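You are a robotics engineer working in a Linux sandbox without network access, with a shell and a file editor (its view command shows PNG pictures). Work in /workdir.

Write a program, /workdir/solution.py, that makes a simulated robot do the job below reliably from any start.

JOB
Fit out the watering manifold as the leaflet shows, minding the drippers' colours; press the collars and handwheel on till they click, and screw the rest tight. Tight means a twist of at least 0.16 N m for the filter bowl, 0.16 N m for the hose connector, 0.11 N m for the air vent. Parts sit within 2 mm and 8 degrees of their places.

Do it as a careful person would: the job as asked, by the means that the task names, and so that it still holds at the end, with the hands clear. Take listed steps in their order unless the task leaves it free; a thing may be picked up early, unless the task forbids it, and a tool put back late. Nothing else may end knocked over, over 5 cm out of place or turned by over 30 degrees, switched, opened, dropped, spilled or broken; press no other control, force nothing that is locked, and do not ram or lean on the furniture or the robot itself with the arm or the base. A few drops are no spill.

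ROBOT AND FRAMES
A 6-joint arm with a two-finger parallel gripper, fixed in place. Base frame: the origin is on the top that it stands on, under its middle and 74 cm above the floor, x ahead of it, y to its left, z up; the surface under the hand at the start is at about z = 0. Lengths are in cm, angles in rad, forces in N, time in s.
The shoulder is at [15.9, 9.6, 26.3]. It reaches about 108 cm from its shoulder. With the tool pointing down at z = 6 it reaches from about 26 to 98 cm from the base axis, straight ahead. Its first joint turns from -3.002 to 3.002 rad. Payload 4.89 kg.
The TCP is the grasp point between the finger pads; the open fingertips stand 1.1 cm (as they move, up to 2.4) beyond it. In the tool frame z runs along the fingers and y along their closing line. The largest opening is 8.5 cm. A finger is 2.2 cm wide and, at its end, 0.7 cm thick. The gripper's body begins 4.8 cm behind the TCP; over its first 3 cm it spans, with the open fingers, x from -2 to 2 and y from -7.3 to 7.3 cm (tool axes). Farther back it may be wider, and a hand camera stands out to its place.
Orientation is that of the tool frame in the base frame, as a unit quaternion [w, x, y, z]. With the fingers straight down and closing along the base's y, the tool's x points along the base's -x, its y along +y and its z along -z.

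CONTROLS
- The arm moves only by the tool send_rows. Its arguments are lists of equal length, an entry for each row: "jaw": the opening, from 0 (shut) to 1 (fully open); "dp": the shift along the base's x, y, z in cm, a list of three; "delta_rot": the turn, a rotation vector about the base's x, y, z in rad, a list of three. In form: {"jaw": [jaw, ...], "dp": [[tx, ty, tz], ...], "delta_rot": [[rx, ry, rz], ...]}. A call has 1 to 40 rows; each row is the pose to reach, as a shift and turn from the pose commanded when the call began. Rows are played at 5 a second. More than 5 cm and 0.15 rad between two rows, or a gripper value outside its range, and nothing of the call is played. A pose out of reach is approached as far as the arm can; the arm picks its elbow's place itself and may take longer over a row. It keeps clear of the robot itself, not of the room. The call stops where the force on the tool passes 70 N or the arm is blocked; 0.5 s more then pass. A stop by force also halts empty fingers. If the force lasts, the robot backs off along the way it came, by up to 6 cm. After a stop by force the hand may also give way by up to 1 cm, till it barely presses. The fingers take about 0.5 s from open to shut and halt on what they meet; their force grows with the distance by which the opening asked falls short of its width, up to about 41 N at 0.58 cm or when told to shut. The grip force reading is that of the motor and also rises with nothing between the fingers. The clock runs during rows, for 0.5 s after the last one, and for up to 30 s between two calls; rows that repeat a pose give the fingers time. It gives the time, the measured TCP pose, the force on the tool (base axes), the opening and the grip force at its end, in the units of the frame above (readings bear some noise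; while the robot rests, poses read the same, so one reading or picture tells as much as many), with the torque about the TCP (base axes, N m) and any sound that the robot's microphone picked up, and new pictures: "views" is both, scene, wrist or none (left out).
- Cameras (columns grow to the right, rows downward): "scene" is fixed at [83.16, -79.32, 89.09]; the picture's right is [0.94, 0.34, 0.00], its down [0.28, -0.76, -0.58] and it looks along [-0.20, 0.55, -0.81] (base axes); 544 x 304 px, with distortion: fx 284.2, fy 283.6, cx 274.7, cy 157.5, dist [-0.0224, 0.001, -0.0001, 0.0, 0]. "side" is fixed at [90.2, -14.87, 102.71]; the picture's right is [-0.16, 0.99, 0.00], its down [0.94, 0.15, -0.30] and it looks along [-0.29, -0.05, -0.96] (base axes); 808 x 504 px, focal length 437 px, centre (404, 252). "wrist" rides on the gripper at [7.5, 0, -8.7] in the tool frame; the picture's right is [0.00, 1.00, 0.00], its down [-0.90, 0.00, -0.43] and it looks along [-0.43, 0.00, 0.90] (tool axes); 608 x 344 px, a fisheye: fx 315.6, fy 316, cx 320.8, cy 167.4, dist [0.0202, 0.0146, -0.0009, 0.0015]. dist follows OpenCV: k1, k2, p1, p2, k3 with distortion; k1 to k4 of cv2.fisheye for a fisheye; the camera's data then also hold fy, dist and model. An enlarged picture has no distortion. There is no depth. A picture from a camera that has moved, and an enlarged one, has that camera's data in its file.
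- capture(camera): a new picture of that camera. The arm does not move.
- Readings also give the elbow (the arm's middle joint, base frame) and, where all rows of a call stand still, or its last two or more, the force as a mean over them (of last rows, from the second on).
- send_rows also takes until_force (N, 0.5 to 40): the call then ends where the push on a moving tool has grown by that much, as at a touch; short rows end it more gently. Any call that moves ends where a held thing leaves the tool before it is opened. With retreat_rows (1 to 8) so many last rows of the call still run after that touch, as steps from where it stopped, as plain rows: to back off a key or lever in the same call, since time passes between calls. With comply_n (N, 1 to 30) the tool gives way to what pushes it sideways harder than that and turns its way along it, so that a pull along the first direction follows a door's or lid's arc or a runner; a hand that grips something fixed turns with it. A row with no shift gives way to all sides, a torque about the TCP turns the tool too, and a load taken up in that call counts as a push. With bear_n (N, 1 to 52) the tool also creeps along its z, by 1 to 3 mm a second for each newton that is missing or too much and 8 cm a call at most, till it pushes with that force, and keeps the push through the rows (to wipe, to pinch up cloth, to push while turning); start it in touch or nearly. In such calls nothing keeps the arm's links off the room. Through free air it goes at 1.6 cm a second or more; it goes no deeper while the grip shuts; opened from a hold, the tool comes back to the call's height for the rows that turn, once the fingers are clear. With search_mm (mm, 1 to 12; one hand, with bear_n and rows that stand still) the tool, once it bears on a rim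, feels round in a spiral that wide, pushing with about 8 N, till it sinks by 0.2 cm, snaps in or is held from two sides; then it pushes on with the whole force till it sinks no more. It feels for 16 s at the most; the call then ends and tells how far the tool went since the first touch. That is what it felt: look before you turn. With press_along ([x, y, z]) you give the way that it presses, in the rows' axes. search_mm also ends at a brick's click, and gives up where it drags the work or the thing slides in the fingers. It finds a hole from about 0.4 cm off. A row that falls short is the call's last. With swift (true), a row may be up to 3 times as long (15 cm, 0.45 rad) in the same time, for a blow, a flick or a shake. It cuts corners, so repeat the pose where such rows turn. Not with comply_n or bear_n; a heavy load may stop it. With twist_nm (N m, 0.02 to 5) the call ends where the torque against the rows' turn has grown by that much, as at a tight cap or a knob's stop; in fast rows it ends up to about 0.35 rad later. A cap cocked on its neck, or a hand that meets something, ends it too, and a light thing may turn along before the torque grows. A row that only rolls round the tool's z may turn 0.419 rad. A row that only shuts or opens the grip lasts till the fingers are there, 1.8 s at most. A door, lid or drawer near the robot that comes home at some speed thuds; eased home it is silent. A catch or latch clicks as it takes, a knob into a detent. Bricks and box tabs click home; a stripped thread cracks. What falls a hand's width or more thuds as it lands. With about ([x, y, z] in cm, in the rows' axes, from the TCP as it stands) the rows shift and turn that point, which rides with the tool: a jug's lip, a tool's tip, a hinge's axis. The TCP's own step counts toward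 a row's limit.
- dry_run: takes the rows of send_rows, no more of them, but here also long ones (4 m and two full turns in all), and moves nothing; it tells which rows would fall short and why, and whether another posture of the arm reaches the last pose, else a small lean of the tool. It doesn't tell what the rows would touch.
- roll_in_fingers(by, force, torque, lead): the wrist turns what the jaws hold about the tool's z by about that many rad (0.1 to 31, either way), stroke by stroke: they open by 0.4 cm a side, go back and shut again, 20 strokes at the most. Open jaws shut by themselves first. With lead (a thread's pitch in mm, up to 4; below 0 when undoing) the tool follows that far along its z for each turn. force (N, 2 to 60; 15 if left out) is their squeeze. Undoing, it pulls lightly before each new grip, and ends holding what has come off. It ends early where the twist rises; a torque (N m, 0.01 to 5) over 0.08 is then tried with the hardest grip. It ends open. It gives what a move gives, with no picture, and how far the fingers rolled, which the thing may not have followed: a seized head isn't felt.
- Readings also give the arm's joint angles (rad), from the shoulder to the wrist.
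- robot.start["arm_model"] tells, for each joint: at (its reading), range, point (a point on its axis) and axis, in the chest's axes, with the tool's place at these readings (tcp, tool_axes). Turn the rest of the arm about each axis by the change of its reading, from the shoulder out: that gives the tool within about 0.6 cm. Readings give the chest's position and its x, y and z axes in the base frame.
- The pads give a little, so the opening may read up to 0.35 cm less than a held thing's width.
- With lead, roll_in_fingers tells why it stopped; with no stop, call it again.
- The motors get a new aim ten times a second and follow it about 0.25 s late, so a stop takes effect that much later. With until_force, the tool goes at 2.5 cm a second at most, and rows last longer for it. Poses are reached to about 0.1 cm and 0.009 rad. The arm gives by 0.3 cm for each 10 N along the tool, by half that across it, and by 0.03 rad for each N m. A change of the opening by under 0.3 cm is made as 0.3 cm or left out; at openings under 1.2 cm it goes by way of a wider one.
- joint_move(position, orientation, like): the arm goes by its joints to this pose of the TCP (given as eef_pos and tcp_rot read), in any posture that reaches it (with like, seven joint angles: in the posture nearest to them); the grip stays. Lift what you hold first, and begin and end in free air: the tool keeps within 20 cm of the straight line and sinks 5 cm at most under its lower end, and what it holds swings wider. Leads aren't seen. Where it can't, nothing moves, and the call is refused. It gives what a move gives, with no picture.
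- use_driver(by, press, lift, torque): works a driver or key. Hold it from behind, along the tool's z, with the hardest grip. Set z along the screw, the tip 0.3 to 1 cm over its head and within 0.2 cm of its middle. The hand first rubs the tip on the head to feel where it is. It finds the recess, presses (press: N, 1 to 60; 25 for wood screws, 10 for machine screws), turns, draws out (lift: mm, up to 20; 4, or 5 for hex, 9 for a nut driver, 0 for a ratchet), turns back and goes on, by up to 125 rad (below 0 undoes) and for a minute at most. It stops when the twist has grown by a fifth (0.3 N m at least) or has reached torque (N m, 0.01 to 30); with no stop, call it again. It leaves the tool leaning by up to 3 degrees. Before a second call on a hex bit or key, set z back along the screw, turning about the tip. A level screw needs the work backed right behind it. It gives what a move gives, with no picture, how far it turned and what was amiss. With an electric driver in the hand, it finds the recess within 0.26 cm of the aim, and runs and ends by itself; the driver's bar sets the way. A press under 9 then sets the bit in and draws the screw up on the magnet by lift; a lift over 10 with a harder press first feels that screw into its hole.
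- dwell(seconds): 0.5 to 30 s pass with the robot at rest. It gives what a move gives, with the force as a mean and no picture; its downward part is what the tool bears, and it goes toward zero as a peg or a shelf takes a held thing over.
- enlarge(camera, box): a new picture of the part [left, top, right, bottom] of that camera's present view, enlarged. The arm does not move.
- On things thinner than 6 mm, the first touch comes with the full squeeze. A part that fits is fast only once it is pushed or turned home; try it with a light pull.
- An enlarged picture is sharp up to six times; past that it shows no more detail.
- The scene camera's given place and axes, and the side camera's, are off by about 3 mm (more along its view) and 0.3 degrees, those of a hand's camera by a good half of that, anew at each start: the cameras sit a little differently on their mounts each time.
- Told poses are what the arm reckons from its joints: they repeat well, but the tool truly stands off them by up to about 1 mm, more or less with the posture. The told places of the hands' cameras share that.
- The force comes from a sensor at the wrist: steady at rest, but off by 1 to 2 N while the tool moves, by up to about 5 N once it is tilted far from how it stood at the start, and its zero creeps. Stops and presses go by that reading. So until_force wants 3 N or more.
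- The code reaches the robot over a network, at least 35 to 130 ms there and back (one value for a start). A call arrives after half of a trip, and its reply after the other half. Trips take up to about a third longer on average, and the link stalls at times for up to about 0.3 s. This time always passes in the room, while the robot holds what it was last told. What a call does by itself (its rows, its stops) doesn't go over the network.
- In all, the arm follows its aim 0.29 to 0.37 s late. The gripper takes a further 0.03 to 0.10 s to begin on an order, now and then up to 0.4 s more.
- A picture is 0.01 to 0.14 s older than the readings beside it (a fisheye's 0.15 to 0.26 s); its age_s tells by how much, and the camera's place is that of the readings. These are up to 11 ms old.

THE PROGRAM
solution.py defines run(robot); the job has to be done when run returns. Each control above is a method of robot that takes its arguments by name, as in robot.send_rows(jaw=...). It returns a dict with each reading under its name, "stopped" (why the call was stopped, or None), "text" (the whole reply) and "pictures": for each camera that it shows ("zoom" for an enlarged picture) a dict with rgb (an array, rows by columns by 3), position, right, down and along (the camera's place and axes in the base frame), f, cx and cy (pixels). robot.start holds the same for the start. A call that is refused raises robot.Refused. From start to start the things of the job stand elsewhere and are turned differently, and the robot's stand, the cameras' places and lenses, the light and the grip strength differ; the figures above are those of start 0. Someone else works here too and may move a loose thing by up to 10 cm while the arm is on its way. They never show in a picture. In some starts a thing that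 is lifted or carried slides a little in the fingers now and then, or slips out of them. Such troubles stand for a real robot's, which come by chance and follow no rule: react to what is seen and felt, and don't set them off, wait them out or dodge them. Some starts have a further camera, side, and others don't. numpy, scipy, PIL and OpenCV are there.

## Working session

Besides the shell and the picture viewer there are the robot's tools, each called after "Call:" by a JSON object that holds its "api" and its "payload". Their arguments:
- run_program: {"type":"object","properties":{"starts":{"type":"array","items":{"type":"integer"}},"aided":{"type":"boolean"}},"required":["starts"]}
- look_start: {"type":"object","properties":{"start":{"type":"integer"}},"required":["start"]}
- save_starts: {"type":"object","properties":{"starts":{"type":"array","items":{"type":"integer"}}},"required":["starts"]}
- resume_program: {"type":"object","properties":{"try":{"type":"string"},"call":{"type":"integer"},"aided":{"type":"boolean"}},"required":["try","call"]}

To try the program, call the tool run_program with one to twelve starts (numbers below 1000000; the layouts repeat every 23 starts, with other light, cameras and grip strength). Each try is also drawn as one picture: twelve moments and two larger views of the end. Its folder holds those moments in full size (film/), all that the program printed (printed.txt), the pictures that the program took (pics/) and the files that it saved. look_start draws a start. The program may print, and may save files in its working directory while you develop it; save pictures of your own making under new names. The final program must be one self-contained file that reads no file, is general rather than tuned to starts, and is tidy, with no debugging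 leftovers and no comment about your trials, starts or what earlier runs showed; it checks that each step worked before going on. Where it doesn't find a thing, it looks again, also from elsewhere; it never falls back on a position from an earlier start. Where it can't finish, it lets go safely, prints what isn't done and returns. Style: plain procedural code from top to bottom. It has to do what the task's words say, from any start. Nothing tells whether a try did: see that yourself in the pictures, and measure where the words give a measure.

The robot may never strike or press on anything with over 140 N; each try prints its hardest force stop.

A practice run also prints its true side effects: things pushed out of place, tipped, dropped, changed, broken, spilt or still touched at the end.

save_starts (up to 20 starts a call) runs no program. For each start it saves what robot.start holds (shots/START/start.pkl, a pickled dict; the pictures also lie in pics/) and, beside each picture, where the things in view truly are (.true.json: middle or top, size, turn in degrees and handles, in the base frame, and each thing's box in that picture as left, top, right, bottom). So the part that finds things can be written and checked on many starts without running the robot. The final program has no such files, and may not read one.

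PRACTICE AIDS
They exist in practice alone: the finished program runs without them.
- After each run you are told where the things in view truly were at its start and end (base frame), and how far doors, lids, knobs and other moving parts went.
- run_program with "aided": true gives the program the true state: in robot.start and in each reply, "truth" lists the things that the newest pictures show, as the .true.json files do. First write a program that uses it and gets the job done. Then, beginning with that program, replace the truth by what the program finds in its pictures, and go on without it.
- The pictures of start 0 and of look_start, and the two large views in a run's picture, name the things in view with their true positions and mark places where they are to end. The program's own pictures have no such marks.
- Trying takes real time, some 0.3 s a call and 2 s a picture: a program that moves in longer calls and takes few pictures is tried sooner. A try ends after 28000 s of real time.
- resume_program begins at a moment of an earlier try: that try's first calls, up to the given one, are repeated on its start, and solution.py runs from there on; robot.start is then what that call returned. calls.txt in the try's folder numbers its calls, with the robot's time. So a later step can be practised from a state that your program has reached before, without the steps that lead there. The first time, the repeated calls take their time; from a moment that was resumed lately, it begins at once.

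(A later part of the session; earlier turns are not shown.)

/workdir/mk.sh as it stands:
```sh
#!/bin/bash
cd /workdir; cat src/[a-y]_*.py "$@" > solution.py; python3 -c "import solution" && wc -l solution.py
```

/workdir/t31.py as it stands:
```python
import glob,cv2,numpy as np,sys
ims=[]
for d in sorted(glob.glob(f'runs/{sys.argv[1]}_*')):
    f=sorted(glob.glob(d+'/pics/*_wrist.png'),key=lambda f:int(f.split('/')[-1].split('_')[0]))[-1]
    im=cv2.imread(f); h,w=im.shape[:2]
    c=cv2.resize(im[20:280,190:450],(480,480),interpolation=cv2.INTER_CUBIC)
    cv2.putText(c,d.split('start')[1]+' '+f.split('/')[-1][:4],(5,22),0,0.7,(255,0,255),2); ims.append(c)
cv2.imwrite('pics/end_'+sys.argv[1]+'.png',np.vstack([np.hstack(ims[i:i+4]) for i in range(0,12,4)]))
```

Call:
{"api": "run_program", "payload": {"starts": [1102,1103,1104,1105,1106,1107,1108,1109,1110,1111,1112,1113]}}

```text
start 1102: the program ran to its end; ended at 1136 s after 608 calls; force stops 0; side effects: none; picture: runs/074_start1102/film.png
truly, at the start (base frame, cm): watering manifold middle [32.7, 12.3, 3.4], turned -31.0 degrees; blue dripper middle [19.4, 44.5, 2.7], turned -62.0 degrees; yellow dripper middle [17.4, 48.2, 2.7], turned -62.0 degrees; red dripper middle [15.4, 51.9, 2.7], turned -62.0 degrees; red dripper middle [19.3, 54.0, 2.7], turned -62.0 degrees; blue dripper middle [23.3, 46.6, 2.7], turned -62.0 degrees; yellow dripper middle [21.3, 50.3, 2.7], turned -62.0 degrees; filter seal middle [29.7, -9.8, 0.4], turned -50.0 degrees; filter screen middle [52.3, -5.4, 2.5], turned -42.0 degrees; locking collar middle [-6.5, 37.8, 0.8], turned -82.0 degrees; locking collar middle [-2.6, 17.3, 0.8], turned -37.0 degrees; locking collar middle [1.6, 22.3, 0.8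], turned -77.0 degrees; locking collar middle [6.5, 41.3, 0.8], turned -58.0 degrees; locking collar middle [5.5, 33.5, 0.8], turned -51.0 degrees; locking collar middle [19.4, 35.0, 0.8], turned -14.0 degrees; filter bowl middle [62.8, -1.3, 3.9], turned -44.0 degrees
truly, at the end (base frame, cm): watering manifold middle [32.7, 12.4, 3.4], turned -31.0 degrees; blue dripper middle [22.0, 14.9, 5.7], turned 27.0 degrees; yellow dripper middle [25.6, 12.8, 5.7], turned 54.0 degrees; red dripper middle [29.2, 10.6, 5.7], turned -138.0 degrees; red dripper middle [32.8, 8.5, 5.7], turned -138.0 degrees; blue dripper middle [36.3, 6.3, 5.7], turned -124.0 degrees; yellow dripper middle [40.0, 4.1, 5.7], turned -138.0 degrees; filter seal middle [37.3, 14.6, 5.2], turned 11.0 degrees; filter screen middle [37.3, 14.6, 7.9], turned -14.0 degrees; locking collar middle [29.2, 10.6, 4.6], turned -172.0 degrees; locking collar middle [40.0, 4.1, 4.6], turned -146.0 degrees; locking collar middle [36.4, 6.3, 4.6], turned -154.0 degrees; locking collar middle [22.0, 14.9, 4.6], turned -134.0 degrees; locking collar middle [32.8, 8.4, 4.6], turned -126.0 degrees; locking collar middle [25.6, 12.8, 4.6], turned -59.0 degrees; filter bowl middle [37.3, 14.6, 7.5], turned -40.0 degrees
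The manifold is fitted out.

start 1103: the program ran to its end; ended at 1199 s after 629 calls; force stops 0; side effects: none; picture: runs/074_start1103/film.png
truly, at the start (base frame, cm): watering manifold middle [35.5, 9.1, 3.4], turned -42.0 degrees; blue dripper middle [18.8, 35.7, 2.7], turned -22.0 degrees; yellow dripper middle [14.9, 37.2, 2.7], turned -22.0 degrees; red dripper middle [11.0, 38.8, 2.7], turned -22.0 degrees; red dripper middle [12.6, 42.9, 2.7], turned -22.0 degrees; blue dripper middle [20.4, 39.8, 2.7], turned -22.0 degrees; yellow dripper middle [16.5, 41.3, 2.7], turned -22.0 degrees; filter seal middle [31.7, -11.0, 0.4], turned -79.0 degrees; filter screen middle [54.3, 3.3, 2.5], turned -63.0 degrees; locking collar middle [4.3, 19.9, 0.8], turned -36.0 degrees; locking collar middle [3.7, 29.9, 0.8], turned -78.0 degrees; locking collar middle [10.9, 19.6, 0.8], turned -43.0 degrees; locking collar middle [2.6, 38.5, 0.8], turned -31.0 degrees; locking collar middle [7.2, 24.7, 0.8], turned -56.0 degrees; locking collar middle [23.4, 28.7, 0.8], turned -31.0 degrees; filter bowl middle [61.9, -9.8, 3.9], turned -39.0 degrees
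truly, at the end (base frame, cm): watering manifold middle [35.5, 9.1, 3.4], turned -42.0 degrees; blue dripper middle [37.9, 2.4, 5.7], turned -94.0 degrees; yellow dripper middle [41.0, -0.5, 5.7], turned -94.0 degrees; red dripper middle [34.8, 5.2, 5.7], turned -109.0 degrees; red dripper middle [31.7, 8.0, 5.7], turned -94.0 degrees; blue dripper middle [25.5, 13.7, 5.7], turned -79.0 degrees; yellow dripper middle [28.6, 10.9, 5.7], turned -79.0 degrees; filter seal middle [40.4, 10.3, 5.2], turned -33.0 degrees; filter screen middle [40.5, 10.3, 7.9], turned -62.0 degrees; locking collar middle [41.0, -0.5, 4.6], turned 5.0 degrees; locking collar middle [31.7, 8.0, 4.6], turned -153.0 degrees; locking collar middle [37.9, 2.4, 4.6], turned -55.0 degrees; locking collar middle [25.5, 13.7, 4.6], turned -103.0 degrees; locking collar middle [34.8, 5.2, 4.6], turned -117.0 degrees; locking collar middle [28.6, 10.9, 4.6], turned -72.0 degrees; filter bowl middle [40.4, 10.3, 7.5], turned -18.0 degrees
Setback: the collar has left the fingers.
The manifold is fitted out.

start 1104: the program ran to its end; ended at 1133 s after 626 calls; force stops 0; side effects: none; picture: runs/074_start1104/film.png
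truly, at the start (base frame, cm): watering manifold middle [69.9, -33.2, 3.4], turned -37.0 degrees; blue dripper middle [50.6, 2.3, 2.7], turned -56.0 degrees; yellow dripper middle [48.3, 5.8, 2.7], turned -56.0 degrees; red dripper middle [46.0, 9.3, 2.7], turned -56.0 degrees; red dripper middle [49.6, 11.7, 2.7], turned -56.0 degrees; blue dripper middle [54.3, 4.7, 2.7], turned -56.0 degrees; yellow dripper middle [51.9, 8.2, 2.7], turned -56.0 degrees; filter seal middle [65.3, -47.3, 0.4], turned -32.0 degrees; filter screen middle [83.8, -29.0, 2.5], turned -28.0 degrees; locking collar middle [33.4, -5.3, 0.8], turned -51.0 degrees; locking collar middle [36.3, -14.4, 0.8], turned -66.0 degrees; locking collar middle [51.4, -22.9, 0.8], turned -52.0 degrees; locking collar middle [39.4, -8.8, 0.8], turned -36.0 degrees; locking collar middle [44.0, -23.5, 0.8], turned -66.0 degrees; locking collar middle [43.7, -16.4, 0.8], turned -43.0 degrees; filter bowl middle [101.1, -32.1, 3.9], turned -60.0 degrees
truly, at the end (base frame, cm): watering manifold middle [69.9, -33.1, 3.4], turned -36.0 degrees; blue dripper middle [59.3, -29.6, 5.7], turned -78.0 degrees; yellow dripper middle [62.7, -32.1, 5.7], turned -93.0 degrees; red dripper middle [69.5, -37.1, 5.7], turned -93.0 degrees; red dripper middle [66.1, -34.6, 5.7], turned -93.0 degrees; blue dripper middle [72.9, -39.5, 5.7], turned -91.0 degrees; yellow dripper middle [76.3, -42.0, 5.7], turned -92.0 degrees; filter seal middle [74.6, -31.3, 5.2], turned -21.0 degrees; filter screen middle [74.6, -31.4, 7.9], turned -33.0 degrees; locking collar middle [76.3, -42.0, 4.6], turned 139.0 degrees; locking collar middle [72.9, -39.5, 4.6], turned -56.0 degrees; locking collar middle [66.1, -34.6, 4.6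], turned -43.0 degrees; locking collar middle [69.5, -37.1, 4.6], turned -43.0 degrees; locking collar middle [59.4, -29.6, 4.6], turned -57.0 degrees; locking collar middle [62.8, -32.1, 4.6], turned -33.0 degrees; filter bowl middle [74.6, -31.3, 7.5], turned -9.0 degrees
The manifold is fitted out.

start 1105: the program ran to its end; ended at 1100 s after 558 calls; force stops 0; side effects: none; picture: runs/074_start1105/film.png
truly, at the start (base frame, cm): watering manifold middle [31.9, 1.1, 3.4], turned -63.0 degrees; blue dripper middle [17.1, 36.4, 2.7], turned -54.0 degrees; yellow dripper middle [14.6, 39.8, 2.7], turned -54.0 degrees; red dripper middle [12.1, 43.2, 2.7], turned -54.0 degrees; red dripper middle [15.7, 45.8, 2.7], turned -54.0 degrees; blue dripper middle [20.6, 39.1, 2.7], turned -54.0 degrees; yellow dripper middle [18.1, 42.4, 2.7], turned -54.0 degrees; filter seal middle [46.6, -12.8, 0.4], turned -30.0 degrees; filter screen middle [55.0, -11.9, 2.5], turned -19.0 degrees; locking collar middle [-0.6, 21.5, 0.8], turned -63.0 degrees; locking collar middle [4.5, 28.4, 0.8], turned -56.0 degrees; locking collar middle [22.6, 22.2, 0.8], turned -22.0 degrees; locking collar middle [4.4, 38.4, 0.8], turned -63.0 degrees; locking collar middle [13.3, 20.1, 0.8], turned -17.0 degrees; locking collar middle [11.7, 32.3, 0.8], turned -58.0 degrees; filter bowl middle [65.4, 3.3, 3.9], turned -35.0 degrees
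truly, at the end (base frame, cm): watering manifold middle [31.9, 1.1, 3.4], turned -63.0 degrees; blue dripper middle [31.8, -6.1, 5.7], turned -146.0 degrees; yellow dripper middle [33.6, -9.8, 5.7], turned -163.0 degrees; red dripper middle [29.8, -2.3, 5.7], turned -162.0 degrees; red dripper middle [27.9, 1.4, 5.7], turned -148.0 degrees; blue dripper middle [24.2, 8.9, 5.7], turned -50.0 degrees; yellow dripper middle [26.1, 5.2, 5.7], turned -132.0 degrees; filter seal middle [36.9, 0.5, 5.2], turned -20.0 degrees; filter screen middle [37.0, 0.5, 7.9], turned -8.0 degrees; locking collar middle [33.6, -9.8, 4.6], turned 172.0 degrees; locking collar middle [29.8, -2.3, 4.6], turned -149.0 degrees; locking collar middle [27.9, 1.5, 4.6], turned -92.0 degrees; locking collar middle [24.2, 9.0, 4.6], turned -146.0 degrees; locking collar middle [31.7, -6.0, 4.6], turned -109.0 degrees; locking collar middle [26.1, 5.2, 4.6], turned -137.0 degrees; filter bowl middle [36.9, 0.5, 7.5], turned -49.0 degrees
The manifold is fitted out.

start 1106: the program ran to its end; ended at 1196 s after 606 calls; force stops 0; side effects: none; picture: runs/074_start1106/film.png
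truly, at the start (base frame, cm): watering manifold middle [69.4, -33.3, 3.4], turned -53.0 degrees; blue dripper middle [68.1, -1.6, 2.7], turned -55.0 degrees; yellow dripper middle [65.7, 1.9, 2.7], turned -55.0 degrees; red dripper middle [63.3, 5.3, 2.7], turned -55.0 degrees; red dripper middle [66.9, 7.8, 2.7], turned -55.0 degrees; blue dripper middle [71.7, 1.0, 2.7], turned -55.0 degrees; yellow dripper middle [69.3, 4.4, 2.7], turned -55.0 degrees; filter seal middle [80.6, -48.3, 0.4], turned -38.0 degrees; filter screen middle [85.0, -26.9, 2.5], turned -45.0 degrees; locking collar middle [32.8, -12.2, 0.8], turned -53.0 degrees; locking collar middle [54.9, -9.2, 0.8], turned -65.0 degrees; locking collar middle [53.2, -16.4, 0.8], turned -44.0 degrees; locking collar middle [39.3, -9.5, 0.8], turned -76.0 degrees; locking collar middle [46.1, -1.6, 0.8], turned -50.0 degrees; locking collar middle [48.0, -7.8, 0.8], turned -81.0 degrees; filter bowl middle [95.7, -41.6, 3.9], turned -56.0 degrees
truly, at the end (base frame, cm): watering manifold middle [69.5, -33.3, 3.4], turned -53.0 degrees; blue dripper middle [60.5, -26.9, 5.7], turned -78.0 degrees; yellow dripper middle [63.0, -30.3, 5.7], turned -78.0 degrees; red dripper middle [65.5, -33.6, 5.7], turned -94.0 degrees; red dripper middle [68.0, -37.0, 5.7], turned -93.0 degrees; blue dripper middle [70.5, -40.3, 5.7], turned -94.0 degrees; yellow dripper middle [73.0, -43.7, 5.7], turned -94.0 degrees; filter seal middle [74.6, -33.1, 5.2], turned -29.0 degrees; filter screen middle [74.5, -33.1, 7.9], turned -53.0 degrees; locking collar middle [73.0, -43.7, 4.6], turned 132.0 degrees; locking collar middle [68.0, -37.0, 4.6], turned -75.0 degrees; locking collar middle [65.5, -33.6, 4.6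], turned -47.0 degrees; locking collar middle [70.5, -40.4, 4.6], turned -84.0 degrees; locking collar middle [63.0, -30.3, 4.6], turned -50.0 degrees; locking collar middle [60.5, -26.9, 4.6], turned -97.0 degrees; filter bowl middle [74.5, -33.0, 7.5], turned -70.0 degrees
The manifold is fitted out.

start 1107: the program ran to its end; ended at 1183 s after 631 calls; force stops 0; side effects: none; picture: runs/074_start1107/film.png
truly, at the start (base frame, cm): watering manifold middle [69.1, -26.9, 3.4], turned -26.0 degrees; blue dripper middle [48.6, 1.1, 2.7], turned -68.0 degrees; yellow dripper middle [47.0, 5.0, 2.7], turned -68.0 degrees; red dripper middle [45.5, 8.9, 2.7], turned -68.0 degrees; red dripper middle [49.6, 10.6, 2.7], turned -68.0 degrees; blue dripper middle [52.7, 2.8, 2.7], turned -68.0 degrees; yellow dripper middle [51.1, 6.7, 2.7], turned -68.0 degrees; filter seal middle [79.5, -46.4, 0.4], turned -32.0 degrees; filter screen middle [87.8, -35.5, 2.5], turned -35.0 degrees; locking collar middle [31.7, -9.1, 0.8], turned -12.0 degrees; locking collar middle [40.9, -25.3, 0.8], turned -31.0 degrees; locking collar middle [50.3, -17.5, 0.8], turned -29.0 degrees; locking collar middle [38.3, -1.9, 0.8], turned -46.0 degrees; locking collar middle [45.0, -3.5, 0.8], turned -43.0 degrees; locking collar middle [53.6, -7.3, 0.8], turned -66.0 degrees; filter bowl middle [98.9, -33.1, 3.9], turned -50.0 degrees
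truly, at the end (base frame, cm): watering manifold middle [69.1, -26.8, 3.4], turned -25.0 degrees; blue dripper middle [58.1, -25.4, 5.7], turned -93.0 degrees; yellow dripper middle [77.1, -34.4, 5.7], turned -93.0 degrees; red dripper middle [69.5, -30.8, 5.7], turned -94.0 degrees; red dripper middle [65.7, -29.0, 5.7], turned -108.0 degrees; blue dripper middle [73.3, -32.6, 5.7], turned -93.0 degrees; yellow dripper middle [61.9, -27.2, 5.7], turned -95.0 degrees; filter seal middle [73.5, -24.2, 5.2], turned -25.0 degrees; filter screen middle [73.4, -24.2, 7.9], turned -30.0 degrees; locking collar middle [77.1, -34.3, 4.6], turned -173.0 degrees; locking collar middle [58.1, -25.4, 4.6], turned -12.0 degrees; locking collar middle [61.9, -27.2, 4.6], turned -37.0 degrees; locking collar middle [73.3, -32.5, 4.6], turned -61.0 degrees; locking collar middle [69.5, -30.8, 4.6], turned -68.0 degrees; locking collar middle [65.7, -29.0, 4.6], turned -76.0 degrees; filter bowl middle [73.4, -24.2, 7.5], turned -2.0 degrees
Setback: the filter seal has not gone home.
The manifold is fitted out.

start 1108: the program ran to its end; ended at 1133 s after 612 calls; force stops 0; side effects: none; picture: runs/074_start1108/film.png
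truly, at the start (base frame, cm): watering manifold middle [70.7, -32.4, 3.4], turned -39.0 degrees; blue dripper middle [51.9, -0.4, 2.7], turned -32.0 degrees; yellow dripper middle [48.3, 1.8, 2.7], turned -32.0 degrees; red dripper middle [44.8, 4.1, 2.7], turned -32.0 degrees; red dripper middle [47.1, 7.8, 2.7], turned -32.0 degrees; blue dripper middle [54.2, 3.3, 2.7], turned -32.0 degrees; yellow dripper middle [50.7, 5.6, 2.7], turned -32.0 degrees; filter seal middle [80.5, -51.0, 0.4], turned -64.0 degrees; filter screen middle [93.3, -34.7, 2.5], turned -41.0 degrees; locking collar middle [36.4, -14.5, 0.8], turned -53.0 degrees; locking collar middle [42.2, -21.7, 0.8], turned -38.0 degrees; locking collar middle [47.2, -25.9, 0.8], turned -66.0 degrees; locking collar middle [39.4, -6.1, 0.8], turned -80.0 degrees; locking collar middle [51.1, -12.1, 0.8], turned -56.0 degrees; locking collar middle [46.0, -15.4, 0.8], turned -11.0 degrees; filter bowl middle [98.0, -40.9, 3.9], turned -80.0 degrees
truly, at the end (base frame, cm): watering manifold middle [70.7, -32.3, 3.4], turned -38.0 degrees; blue dripper middle [60.3, -28.5, 5.7], turned -55.0 degrees; yellow dripper middle [76.8, -41.5, 5.7], turned -55.0 degrees; red dripper middle [70.2, -36.3, 5.7], turned -55.0 degrees; red dripper middle [66.9, -33.7, 5.7], turned -72.0 degrees; blue dripper middle [73.5, -38.9, 5.7], turned -55.0 degrees; yellow dripper middle [63.6, -31.1, 5.7], turned -55.0 degrees; filter seal middle [75.5, -30.8, 5.2], turned -56.0 degrees; filter screen middle [75.4, -30.8, 7.9], turned -39.0 degrees; locking collar middle [76.8, -41.5, 4.6], turned -46.0 degrees; locking collar middle [66.9, -33.7, 4.6], turned -30.0 degrees; locking collar middle [70.2, -36.3, 4.6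], turned -59.0 degrees; locking collar middle [73.5, -38.9, 4.6], turned -89.0 degrees; locking collar middle [63.6, -31.1, 4.6], turned -63.0 degrees; locking collar middle [60.3, -28.5, 4.6], turned -4.0 degrees; filter bowl middle [75.5, -30.8, 7.5], turned -89.0 degrees
The manifold is fitted out.

start 1109: the program ran to its end; ended at 1191 s after 636 calls; force stops 0; side effects: none; picture: runs/074_start1109/film.png
truly, at the start (base frame, cm): watering manifold middle [70.0, 25.3, 3.4], turned 9.0 degrees; blue dripper middle [38.2, 39.0, 2.7], turned -8.0 degrees; yellow dripper middle [34.1, 39.6, 2.7], turned -8.0 degrees; red dripper middle [29.9, 40.2, 2.7], turned -8.0 degrees; red dripper middle [30.5, 44.6, 2.7], turned -8.0 degrees; blue dripper middle [38.8, 43.4, 2.7], turned -8.0 degrees; yellow dripper middle [34.7, 44.0, 2.7], turned -8.0 degrees; filter seal middle [94.2, 28.6, 0.4], turned 4.0 degrees; filter screen middle [92.8, 40.1, 2.5], turned 12.0 degrees; locking collar middle [39.4, 10.6, 0.8], turned 36.0 degrees; locking collar middle [33.1, 13.7, 0.8], turned 5.0 degrees; locking collar middle [41.6, 22.0, 0.8], turned -15.0 degrees; locking collar middle [24.8, 21.0, 0.8], turned 23.0 degrees; locking collar middle [30.6, 31.9, 0.8], turned 0.0 degrees; locking collar middle [41.0, 32.3, 0.8], turned 7.0 degrees; filter bowl middle [98.9, 46.0, 3.9], turned 5.0 degrees
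truly, at the end (base frame, cm): watering manifold middle [70.0, 25.4, 3.4], turned 9.0 degrees; blue dripper middle [60.2, 20.3, 5.7], turned -29.0 degrees; yellow dripper middle [64.3, 21.0, 5.7], turned -40.0 degrees; red dripper middle [68.5, 21.6, 5.7], turned -44.0 degrees; red dripper middle [72.6, 22.3, 5.7], turned -44.0 degrees; blue dripper middle [76.8, 23.0, 5.7], turned -33.0 degrees; yellow dripper middle [81.0, 23.7, 5.7], turned -44.0 degrees; filter seal middle [72.2, 29.9, 5.2], turned 9.0 degrees; filter screen middle [72.1, 29.9, 7.9], turned 5.0 degrees; locking collar middle [72.6, 22.3, 4.6], turned 51.0 degrees; locking collar middle [76.8, 23.0, 4.6], turned 14.0 degrees; locking collar middle [64.3, 21.0, 4.6], turned -10.0 degrees; locking collar middle [80.9, 23.7, 4.6], turned -164.0 degrees; locking collar middle [68.5, 21.7, 4.6], turned -21.0 degrees; locking collar middle [60.2, 20.4, 4.6], turned 16.0 degrees; filter bowl middle [72.1, 29.9, 7.5], turned 80.0 degrees
The manifold is fitted out.

start 1110: the program ran to its end; ended at 1320 s after 698 calls; force stops 0; side effects: none; picture: runs/074_start1110/film.png
truly, at the start (base frame, cm): watering manifold middle [68.4, -30.5, 3.4], turned -17.0 degrees; blue dripper middle [54.4, -0.9, 2.7], turned -44.0 degrees; yellow dripper middle [51.3, 2.0, 2.7], turned -44.0 degrees; red dripper middle [48.3, 4.9, 2.7], turned -44.0 degrees; red dripper middle [51.3, 8.1, 2.7], turned -44.0 degrees; blue dripper middle [57.4, 2.3, 2.7], turned -44.0 degrees; yellow dripper middle [54.4, 5.2, 2.7], turned -44.0 degrees; filter seal middle [80.7, -52.5, 0.4], turned -68.0 degrees; filter screen middle [90.6, -47.3, 2.5], turned -66.0 degrees; locking collar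 middle [35.9, -2.3, 0.8], turned -37.0 degrees; locking collar middle [54.6, -8.9, 0.8], turned -16.0 degrees; locking collar middle [38.4, -24.3, 0.8], turned -23.0 degrees; locking collar middle [37.8, -10.3, 0.8], turned -44.0 degrees; locking collar middle [43.8, -5.6, 0.8], turned -61.0 degrees; locking collar middle [45.0, -18.0, 0.8], turned -13.0 degrees; filter bowl middle [104.1, -32.2, 3.9], turned -15.0 degrees
truly, at the end (base frame, cm): watering manifold middle [68.4, -30.4, 3.4], turned -16.0 degrees; blue dripper middle [57.3, -30.7, 5.7], turned -76.0 degrees; yellow dripper middle [61.4, -31.9, 5.7], turned -75.0 degrees; red dripper middle [65.4, -33.1, 5.7], turned -76.0 degrees; red dripper middle [69.4, -34.2, 5.7], turned -75.0 degrees; blue dripper middle [73.5, -35.4, 5.7], turned -74.0 degrees; yellow dripper middle [77.5, -36.6, 5.7], turned -74.0 degrees; filter seal middle [72.3, -27.2, 5.2], turned -67.0 degrees; filter screen middle [72.3, -27.1, 7.9], turned -64.0 degrees; locking collar middle [77.5, -36.6, 4.6], turned -39.0 degrees; locking collar middle [65.4, -33.1, 4.6], turned -38.0 degrees; locking collar middle [61.4, -31.9, 4.6], turned 5.0 degrees; locking collar middle [73.5, -35.4, 4.6], turned -46.0 degrees; locking collar middle [69.4, -34.3, 4.6], turned -81.0 degrees; locking collar middle [57.3, -30.7, 4.6], turned -15.0 degrees; filter bowl middle [72.2, -27.2, 7.5], turned -55.0 degrees
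Setback: the filter bowl has slid in the fingers.
The manifold is fitted out.

start 1111: the program ran to its end; ended at 1218 s after 644 calls; force stops 0; side effects: none; picture: runs/074_start1111/film.png
truly, at the start (base frame, cm): watering manifold middle [67.5, -33.6, 3.4], turned -51.0 degrees; blue dripper middle [49.6, -1.3, 2.7], turned -55.0 degrees; yellow dripper middle [47.2, 2.1, 2.7], turned -55.0 degrees; red dripper middle [44.7, 5.6, 2.7], turned -55.0 degrees; red dripper middle [48.3, 8.1, 2.7], turned -55.0 degrees; blue dripper middle [53.2, 1.3, 2.7], turned -55.0 degrees; yellow dripper middle [50.8, 4.7, 2.7], turned -55.0 degrees; filter seal middle [85.1, -46.7, 0.4], turned -43.0 degrees; filter screen middle [94.9, -39.0, 2.5], turned -39.0 degrees; locking collar middle [38.1, -14.2, 0.8], turned -61.0 degrees; locking collar middle [36.9, -21.7, 0.8], turned -74.0 degrees; locking collar middle [60.3, -10.3, 0.8], turned -57.0 degrees; locking collar middle [37.8, -5.7, 0.8], turned -84.0 degrees; locking collar middle [49.0, -18.0, 0.8], turned -41.0 degrees; locking collar middle [47.2, -7.4, 0.8], turned -40.0 degrees; filter bowl middle [100.7, -31.3, 3.9], turned -66.0 degrees
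truly, at the end (base frame, cm): watering manifold middle [67.5, -33.6, 3.4], turned -51.0 degrees; blue dripper middle [58.2, -27.7, 5.7], turned -77.0 degrees; yellow dripper middle [71.5, -43.9, 5.7], turned -75.0 degrees; red dripper middle [66.2, -37.5, 5.7], turned -90.0 degrees; red dripper middle [63.5, -34.2, 5.7], turned -91.0 degrees; blue dripper middle [68.9, -40.7, 5.7], turned -77.0 degrees; yellow dripper middle [60.8, -30.9, 5.7], turned -91.0 degrees; filter seal middle [72.6, -33.2, 5.2], turned -36.0 degrees; filter screen middle [72.5, -33.1, 7.9], turned -35.0 degrees; locking collar middle [66.2, -37.4, 4.6], turned -55.0 degrees; locking collar middle [63.5, -34.2, 4.6], turned -64.0 degrees; locking collar middle [68.9, -40.7, 4.6], turned -82.0 degrees; locking collar middle [71.5, -43.9, 4.6], turned -91.0 degrees; locking collar middle [58.2, -27.7, 4.6], turned -48.0 degrees; locking collar middle [60.9, -30.9, 4.6], turned -92.0 degrees; filter bowl middle [72.5, -33.1, 7.5], turned -40.0 degrees
Setback: the filter seal has not gone home.
The manifold is fitted out.

start 1112: the program ran to its end; ended at 1083 s after 580 calls; force stops 0; side effects: none; picture: runs/074_start1112/film.png
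truly, at the start (base frame, cm): watering manifold middle [34.0, 8.6, 3.4], turned -62.0 degrees; blue dripper middle [15.2, 35.1, 2.7], turned -34.0 degrees; yellow dripper middle [11.8, 37.4, 2.7], turned -34.0 degrees; red dripper middle [8.3, 39.7, 2.7], turned -34.0 degrees; red dripper middle [10.7, 43.4, 2.7], turned -34.0 degrees; blue dripper middle [17.7, 38.7, 2.7], turned -34.0 degrees; yellow dripper middle [14.2, 41.1, 2.7], turned -34.0 degrees; filter seal middle [45.8, -11.1, 0.4], turned -21.0 degrees; filter screen middle [59.0, 4.2, 2.5], turned -36.0 degrees; locking collar middle [-4.8, 25.5, 0.8], turned -74.0 degrees; locking collar middle [3.7, 21.0, 0.8], turned -35.0 degrees; locking collar middle [13.0, 15.5, 0.8], turned -6.0 degrees; locking collar middle [3.4, 35.0, 0.8], turned -31.0 degrees; locking collar middle [18.4, 22.2, 0.8], turned -53.0 degrees; locking collar middle [27.1, 31.5, 0.8], turned -45.0 degrees; filter bowl middle [62.9, 9.4, 3.9], turned -57.0 degrees
truly, at the end (base frame, cm): watering manifold middle [34.0, 8.5, 3.4], turned -62.0 degrees; blue dripper middle [34.0, 1.4, 5.7], turned -111.0 degrees; yellow dripper middle [35.9, -2.3, 5.7], turned -126.0 degrees; red dripper middle [32.0, 5.1, 5.7], turned -127.0 degrees; red dripper middle [30.0, 8.8, 5.7], turned -111.0 degrees; blue dripper middle [26.1, 16.2, 5.7], turned -81.0 degrees; yellow dripper middle [28.1, 12.6, 5.7], turned -96.0 degrees; filter seal middle [39.0, 8.0, 5.2], turned 11.0 degrees; filter screen middle [39.1, 8.0, 7.9], turned -38.0 degrees; locking collar middle [32.0, 5.1, 4.6], turned 178.0 degrees; locking collar middle [34.0, 1.4, 4.6], turned -83.0 degrees; locking collar middle [36.0, -2.3, 4.6], turned -8.0 degrees; locking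 collar middle [28.1, 12.5, 4.6], turned -108.0 degrees; locking collar middle [30.1, 8.8, 4.6], turned -99.0 degrees; locking collar middle [26.1, 16.2, 4.6], turned -77.0 degrees; filter bowl middle [39.1, 8.0, 7.5], turned 87.0 degrees
The manifold is fitted out.

start 1113: the program ran to its end; ended at 1083 s after 566 calls; force stops 0; side effects: none; picture: runs/074_start1113/film.png
truly, at the start (base frame, cm): watering manifold middle [69.2, -27.3, 3.4], turned -27.0 degrees; blue dripper middle [49.3, -0.3, 2.7], turned -65.0 degrees; yellow dripper middle [47.6, 3.5, 2.7], turned -65.0 degrees; red dripper middle [45.8, 7.3, 2.7], turned -65.0 degrees; red dripper middle [49.8, 9.1, 2.7], turned -65.0 degrees; blue dripper middle [53.3, 1.5, 2.7], turned -65.0 degrees; yellow dripper middle [51.6, 5.3, 2.7], turned -65.0 degrees; filter seal middle [75.9, -49.0, 0.4], turned -67.0 degrees; filter screen middle [84.0, -38.5, 2.5], turned -71.0 degrees; locking collar middle [32.4, -16.9, 0.8], turned -20.0 degrees; locking collar middle [38.2, -13.9, 0.8], turned -74.0 degrees; locking collar middle [46.1, -23.8, 0.8], turned -75.0 degrees; locking collar middle [37.8, -5.4, 0.8], turned -42.0 degrees; locking collar middle [59.0, -7.9, 0.8], turned -58.0 degrees; locking collar middle [46.2, -9.7, 0.8], turned -51.0 degrees; filter bowl middle [101.6, -34.7, 3.9], turned -64.0 degrees
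truly, at the end (base frame, cm): watering manifold middle [69.2, -27.3, 3.4], turned -27.0 degrees; blue dripper middle [58.2, -25.6, 5.7], turned -92.0 degrees; yellow dripper middle [77.0, -35.1, 5.7], turned -92.0 degrees; red dripper middle [69.5, -31.3, 5.7], turned -92.0 degrees; red dripper middle [65.7, -29.4, 5.7], turned -92.0 degrees; blue dripper middle [73.2, -33.2, 5.7], turned -92.0 degrees; yellow dripper middle [62.0, -27.5, 5.7], turned -92.0 degrees; filter seal middle [73.6, -24.9, 5.2], turned -55.0 degrees; filter screen middle [73.6, -24.8, 7.9], turned -68.0 degrees; locking collar middle [77.0, -35.0, 4.6], turned 1.0 degrees; locking collar middle [65.7, -29.3, 4.6], turned -70.0 degrees; locking collar middle [58.3, -25.5, 4.6], turned -71.0 degrees; locking collar middle [73.2, -33.1, 4.6], turned -37.0 degrees; locking collar middle [69.5, -31.2, 4.6], turned -70.0 degrees; locking collar middle [62.0, -27.4, 4.6], turned -63.0 degrees; filter bowl middle [73.6, -24.8, 7.5], turned 130.0 degrees
Setback: the hose connector has slid in the fingers.
The manifold is fitted out.
```

```bash
cd /workdir && python3 t31.py 074 && cmp solution.py final_073.py && cmp solution.py runs/074_start1113/solution.py && echo same; grep -n -i 'roll_in' runs/074_start1113/calls.txt runs/074_start1110/calls.txt | cut -c1-330
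```

```text
same
runs/074_start1113/calls.txt:385:385 630.1 s roll_in_fingers
runs/074_start1113/calls.txt:424:424 755.3 s roll_in_fingers
runs/074_start1113/calls.txt:425:425 778.0 s roll_in_fingers
runs/074_start1113/calls.txt:557:557 1038.4 s roll_in_fingers
runs/074_start1113/calls.txt:558:558 1073.8 s roll_in_fingers
runs/074_start1110/calls.txt:436:436 704.2 s roll_in_fingers
runs/074_start1110/calls.txt:437:437 725.7 s roll_in_fingers
runs/074_start1110/calls.txt:476:476 848.5 s roll_in_fingers
runs/074_start1110/calls.txt:477:477 869.3 s roll_in_fingers
runs/074_start1110/calls.txt:689:689 1288.9 s roll_in_fingers
runs/074_start1110/calls.txt:690:690 1311.4 s roll_in_fingers
```

View /workdir/pics/end_074.png

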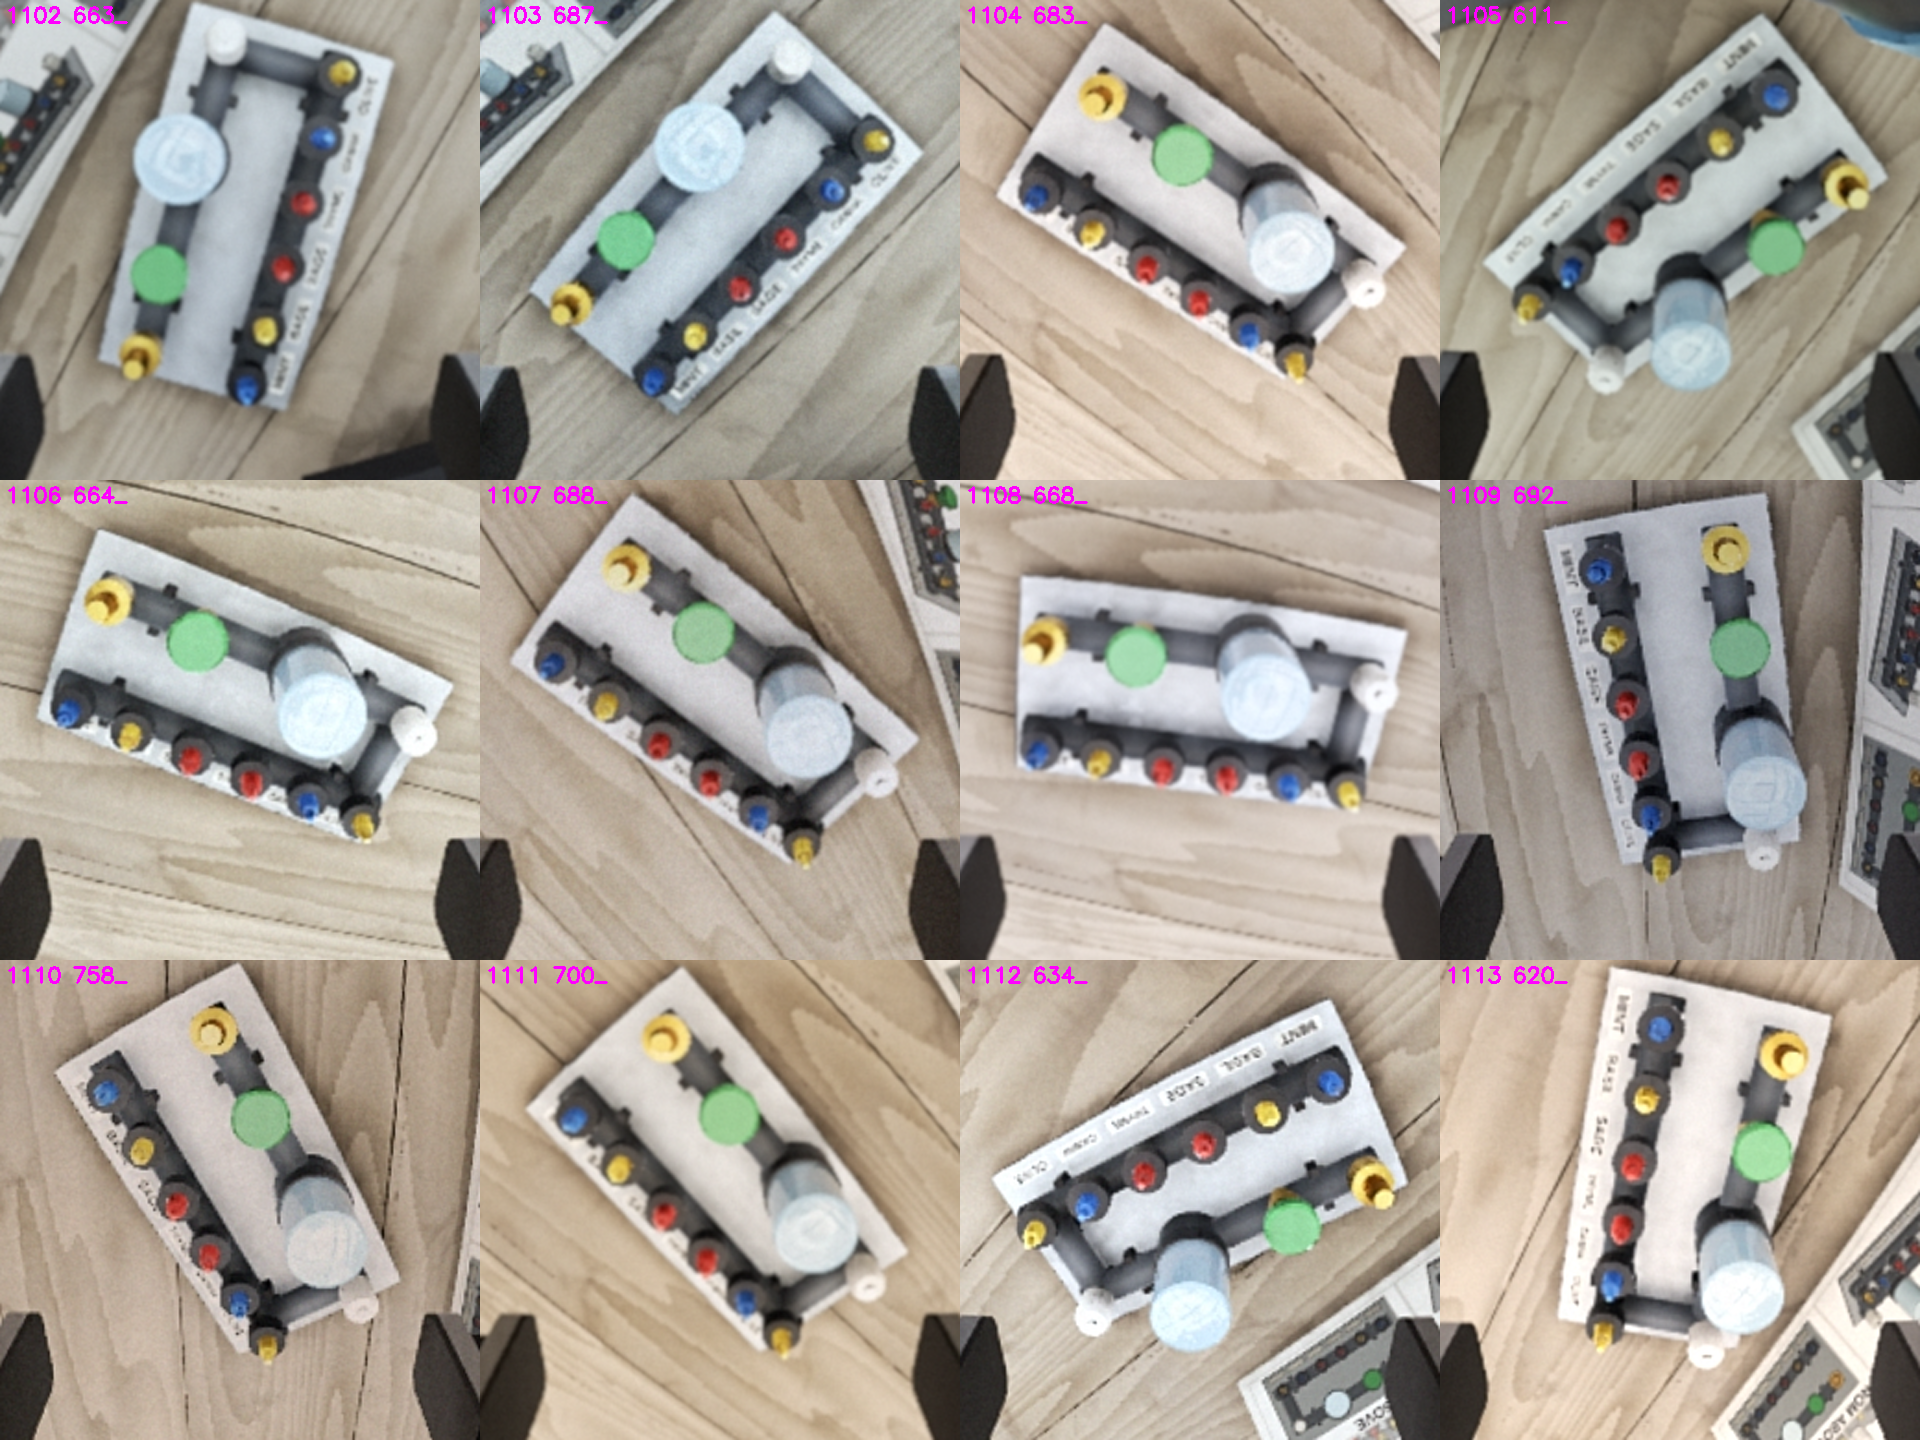

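```bash
cd /workdir && for d in runs/073_* runs/074_*; do echo -n "$d: "; grep roll_in $d/calls.txt | awk '{printf "%s ",$1}'; echo; done; grep -h -i 'roll' runs/072_start107[0-4]/log.txt | cut -c1-260 | head -40; sed -n 378,392p runs/074_start1113/calls.txt; sed -n 552,566p runs/074_start1113/calls.txt; cat rs.sh
```

```text
runs/073_start1090: 423 424 465 466 583 
runs/073_start1091: 415 439 440 573 574 
runs/073_start1092: 414 415 445 446 556 557 
runs/073_start1093: 411 412 440 565 566 
runs/073_start1094: 395 396 439 594 595 
runs/073_start1095: 396 434 435 595 596 
runs/073_start1096: 554 555 578 731 732 
runs/073_start1097: 404 405 433 600 601 
runs/073_start1098: 460 461 503 504 658 
runs/073_start1099: 530 555 556 666 667 
runs/073_start1100: 425 426 455 456 590 591 
runs/073_start1101: 449 450 501 502 641 642 
runs/074_start1102: 437 438 469 599 600 
runs/074_start1103: 464 465 496 497 620 621 
runs/074_start1104: 410 450 451 617 618 
runs/074_start1105: 406 407 432 433 549 550 
runs/074_start1106: 400 401 443 444 598 
runs/074_start1107: 409 448 449 622 623 
runs/074_start1108: 414 461 462 603 604 
runs/074_start1109: 402 447 628 
runs/074_start1110: 436 437 476 477 689 690 
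runs/074_start1111: 376 413 414 635 636 
runs/074_start1112: 423 449 450 571 572 
runs/074_start1113: 385 424 425 557 558 
    roll 660.6 [31.074 19.562  3.747] F [-0.86  0.03 -0.39] gap 4.22  {'fingers rolled': 18.326, 'strokes': 7}
    roll 682.6 [31.025 19.614  3.727] F [-0.95 -0.01 -0.54] gap 4.22 STOP {'fingers rolled': 0.628, 'strokes': 2}
    roll 790.9 [45.65   4.454  3.726] F [-0.92  0.18 -0.27] gap 3.71 STOP {'fingers rolled': 18.675, 'strokes': 8}
    roll 1036.5 [40.392 10.181  5.232] F [-1.01  0.34 -1.06] gap 6.87  {'fingers rolled': 17.628, 'strokes': 7}
    roll 1062.4 [40.469 10.319  5.222] F [-1.15  0.16  0.03] gap 6.94 STOP {'fingers rolled': 2.234, 'strokes': 3}
    roll 641.1 [ 59.771 -21.627   3.659] F [-0.21 -0.55  1.04] gap 4.16  {'fingers rolled': 18.85, 'strokes': 7}
    roll 661.1 [ 59.661 -21.513   3.659] F [-0.34  0.23  0.6 ] gap 4.12 STOP {'fingers rolled': 0.0, 'strokes': 2}
    roll 799.4 [ 77.529 -32.635   3.744] F [-0.33 -0.25  1.47] gap 3.6 STOP {'fingers rolled': 17.872, 'strokes': 8}
    roll 1144.9 [ 71.046 -28.29    3.817] F [-0.36  0.21  1.15] gap 7.08  {'fingers rolled': 17.628, 'strokes': 7}
    roll 1169.1 [ 71.082 -28.26    3.917] F [0.06 0.56 1.66] gap 7.08 STOP {'fingers rolled': 1.152, 'strokes': 3}
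    roll 671.7 [ 65.278 -16.074   3.808] F [ 0.04 -0.16  0.28] gap 4.12 STOP {'fingers rolled': 18.029, 'strokes': 8}
    roll 801.8 [ 81.819 -28.975   3.972] F [0.11 0.08 0.13] gap 3.72  {'fingers rolled': 15.882, 'strokes': 6}
    roll 826.9 [ 81.874 -28.976   3.882] F [ 0.04 -0.11  0.15] gap 3.72 STOP {'fingers rolled': 2.217, 'strokes': 3}
    roll 1121.4 [ 75.797 -24.055   3.87 ] F [ 0.16 -0.26  0.15] gap 7.08  {'fingers rolled': 17.977, 'strokes': 7}
    roll 1144.9 [ 75.921 -24.069   3.91 ] F [0.04 0.   0.37] gap 7.08 STOP {'fingers rolled': 0.646, 'strokes': 2}
    roll 689.3 [36.288  8.479  3.725] F [-0.65  0.22  0.22] gap 4.12 STOP {'fingers rolled': 18.762, 'strokes': 8}
    roll 794.5 [ 36.316 -12.454   3.763] F [-0.4   0.15  0.19] gap 3.76 STOP {'fingers rolled': 18.291, 'strokes': 8}
    roll 1087.6 [36.45  -4.877  3.694] F [-0.42  0.81  0.38] gap 7.09  {'fingers rolled': 16.406, 'strokes': 6}
    roll 1113.2 [36.472 -4.921  3.684] F [-0.44  1.33  0.65] gap 7.09 STOP {'fingers rolled': 2.199, 'strokes': 3}
    roll 602.7 [ 67.986 -15.832   3.717] F [-0.07  0.07  0.13] gap 4.17  {'fingers rolled': 18.5, 'strokes': 7}
    roll 623.2 [ 67.899 -15.841   3.717] F [-0.09  0.13 -0.35] gap 4.17 STOP {'fingers rolled': 0.14, 'strokes': 2}
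    roll 718.2 [ 81.997 -31.432   3.873] F [-0.37  0.39 -0.44] gap 3.75  {'fingers rolled': 18.675, 'strokes': 7}
    roll 738.2 [ 81.909 -31.422   3.884] F [-0.04  0.14 -0.82] gap 3.75 STOP {'fingers rolled': 0.017, 'strokes': 2}
    roll 1072.6 [ 77.057 -25.584   3.818] F [-0.59  0.43 -0.79] gap 7.03  {'fingers rolled': 17.977, 'strokes': 7}
    roll 1096.4 [ 76.882 -25.609   3.768] F [ 0.11  1.19 -0.05] gap 7.03 STOP {'fingers rolled': 0.663, 'strokes': 2}
378 551.6 s send_rows
379 551.7 s capture
380 554.2 s send_rows
381 554.3 s capture
382 554.5 s enlarge
383 555.8 s send_rows
384 558.1 s send_rows
385 630.1 s roll_in_fingers
386 631.5 s send_rows
387 633.8 s send_rows
388 633.9 s capture
389 634.2 s enlarge
390 636.3 s dry_run
391 639.8 s send_rows
392 641.2 s send_rows
552 957.5 s enlarge
553 959.3 s send_rows
554 960.4 s send_rows
555 965.2 s send_rows
556 967.3 s send_rows
557 1038.4 s roll_in_fingers
558 1073.8 s roll_in_fingers
559 1075.3 s send_rows
560 1077.7 s send_rows
561 1077.8 s capture
562 1078.2 s enlarge
563 1079.0 s dry_run
564 1081.0 s send_rows
565 1082.5 s send_rows
566 1082.6 s capture
#!/bin/bash
# rs.sh RUN CALL [extra]: build solution.py to resume from a saved state
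cd /workdir; ./mk.sh $3
python3 - "$1" "$2" <<'P'
import sys,base64,glob
f=glob.glob(f'/workdir/runs/{sys.argv[1]}*/**/state_{sys.argv[2]}.pkl',recursive=True)[0]
s=open('/workdir/solution.py').read().replace('STATE = None',"STATE = '%s'"%base64.b64encode(open(f,'rb').read()).decode())
open('/workdir/solution.py','w').write(s); print(f)
P
```

```bash
cd /workdir && cmp solution.py final_073.py && printf 'def run(robot):\n    print(robot.start["stopped"], robot.start.get("fingers rolled"), robot.start.get("heard"))\n' > solution.py && cat solution.py
```

```text
def run(robot):
    print(robot.start["stopped"], robot.start.get("fingers rolled"), robot.start.get("heard"))
```

Call:
{"api": "resume_program", "payload": {"try": "074_start1113", "call": 385}}

```text
start 1113: the program ran to its end; ended at 630 s after 0 calls; force stops 0; side effects: none; picture: runs/075_start1113/film.png
truly, at the start (base frame, cm): watering manifold middle [69.2, -27.3, 3.4], turned -27.0 degrees; blue dripper middle [49.3, -0.3, 2.7], turned -65.0 degrees; yellow dripper middle [47.6, 3.5, 2.7], turned -65.0 degrees; red dripper middle [45.8, 7.3, 2.7], turned -65.0 degrees; red dripper middle [49.8, 9.1, 2.7], turned -65.0 degrees; blue dripper middle [53.3, 1.5, 2.7], turned -65.0 degrees; yellow dripper middle [51.6, 5.3, 2.7], turned -65.0 degrees; filter seal middle [75.9, -49.0, 0.4], turned -67.0 degrees; filter screen middle [84.0, -38.5, 2.5], turned -71.0 degrees; locking collar middle [32.4, -16.9, 0.8], turned -20.0 degrees; locking collar middle [38.2, -13.9, 0.8], turned -74.0 degrees; locking collar middle [46.1, -23.8, 0.8], turned -75.0 degrees; locking collar middle [37.8, -5.4, 0.8], turned -42.0 degrees; locking collar middle [59.0, -7.9,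 0.8], turned -58.0 degrees; locking collar middle [46.2, -9.7, 0.8], turned -51.0 degrees; filter bowl middle [101.6, -34.7, 3.9], turned -64.0 degrees
truly, at the end (base frame, cm): watering manifold middle [69.2, -27.3, 3.4], turned -27.0 degrees; blue dripper middle [58.2, -25.6, 5.7], turned -92.0 degrees; yellow dripper middle [76.9, -35.2, 5.7], turned -93.0 degrees; red dripper middle [69.5, -31.4, 5.7], turned -93.0 degrees; red dripper middle [65.7, -29.4, 5.7], turned -93.0 degrees; blue dripper middle [73.2, -33.3, 5.7], turned -92.0 degrees; yellow dripper middle [62.0, -27.5, 5.7], turned -92.0 degrees; filter seal middle [75.9, -49.0, 0.4], turned -67.0 degrees; filter screen middle [84.0, -38.5, 2.5], turned -71.0 degrees; locking collar middle [76.9, -35.1, 4.6], turned 1.0 degrees; locking collar middle [65.7, -29.4, 4.6], turned -70.0 degrees; locking collar middle [58.3, -25.5, 4.6], turned -71.0 degrees; locking collar middle [73.2, -33.2, 4.6], turned -38.0 degrees; locking collar middle [69.5, -31.3, 4.6], turned -70.0 degrees; locking collar middle [62.0, -27.5, 4.6], turned -63.0 degrees; filter bowl middle [101.6, -34.7, 3.9], turned -64.0 degrees
the twist at the wrist rose to the torque asked for 18.029 None
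```

Call:
{"api": "resume_program", "payload": {"try": "074_start1113", "call": 558}}

```text
start 1113: the program ran to its end; ended at 1060 s after 0 calls; force stops 0; side effects: none; picture: runs/076_start1113/film.png
truly, at the start (base frame, cm): watering manifold middle [69.2, -27.3, 3.4], turned -27.0 degrees; blue dripper middle [49.3, -0.3, 2.7], turned -65.0 degrees; yellow dripper middle [47.6, 3.5, 2.7], turned -65.0 degrees; red dripper middle [45.8, 7.3, 2.7], turned -65.0 degrees; red dripper middle [49.8, 9.1, 2.7], turned -65.0 degrees; blue dripper middle [53.3, 1.5, 2.7], turned -65.0 degrees; yellow dripper middle [51.6, 5.3, 2.7], turned -65.0 degrees; filter seal middle [75.9, -49.0, 0.4], turned -67.0 degrees; filter screen middle [84.0, -38.5, 2.5], turned -71.0 degrees; locking collar middle [32.4, -16.9, 0.8], turned -20.0 degrees; locking collar middle [38.2, -13.9, 0.8], turned -74.0 degrees; locking collar middle [46.1, -23.8, 0.8], turned -75.0 degrees; locking collar middle [37.8, -5.4, 0.8], turned -42.0 degrees; locking collar middle [59.0, -7.9, 0.8], turned -58.0 degrees; locking collar middle [46.2, -9.7, 0.8], turned -51.0 degrees; filter bowl middle [101.6, -34.7, 3.9], turned -64.0 degrees
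truly, at the end (base frame, cm): watering manifold middle [69.1, -27.3, 3.4], turned -27.0 degrees; blue dripper middle [58.2, -25.6, 5.7], turned -92.0 degrees; yellow dripper middle [77.0, -35.1, 5.7], turned -93.0 degrees; red dripper middle [69.5, -31.3, 5.7], turned -92.0 degrees; red dripper middle [65.7, -29.4, 5.7], turned -93.0 degrees; blue dripper middle [73.2, -33.2, 5.7], turned -92.0 degrees; yellow dripper middle [62.0, -27.5, 5.7], turned -92.0 degrees; filter seal middle [73.6, -24.8, 5.2], turned -52.0 degrees; filter screen middle [73.6, -24.8, 7.9], turned -68.0 degrees; locking collar middle [77.0, -35.1, 4.6], turned 1.0 degrees; locking collar middle [65.7, -29.3, 4.6], turned -70.0 degrees; locking collar middle [58.2, -25.5, 4.6], turned -71.0 degrees; locking collar middle [73.2, -33.2, 4.6], turned -37.0 degrees; locking collar middle [69.5, -31.3, 4.6], turned -70.0 degrees; locking collar middle [62.0, -27.4, 4.6], turned -63.0 degrees; filter bowl middle [73.5, -24.8, 7.5], turned -64.0 degrees
the twist at the wrist rose to the torque asked for 0.0 None
```

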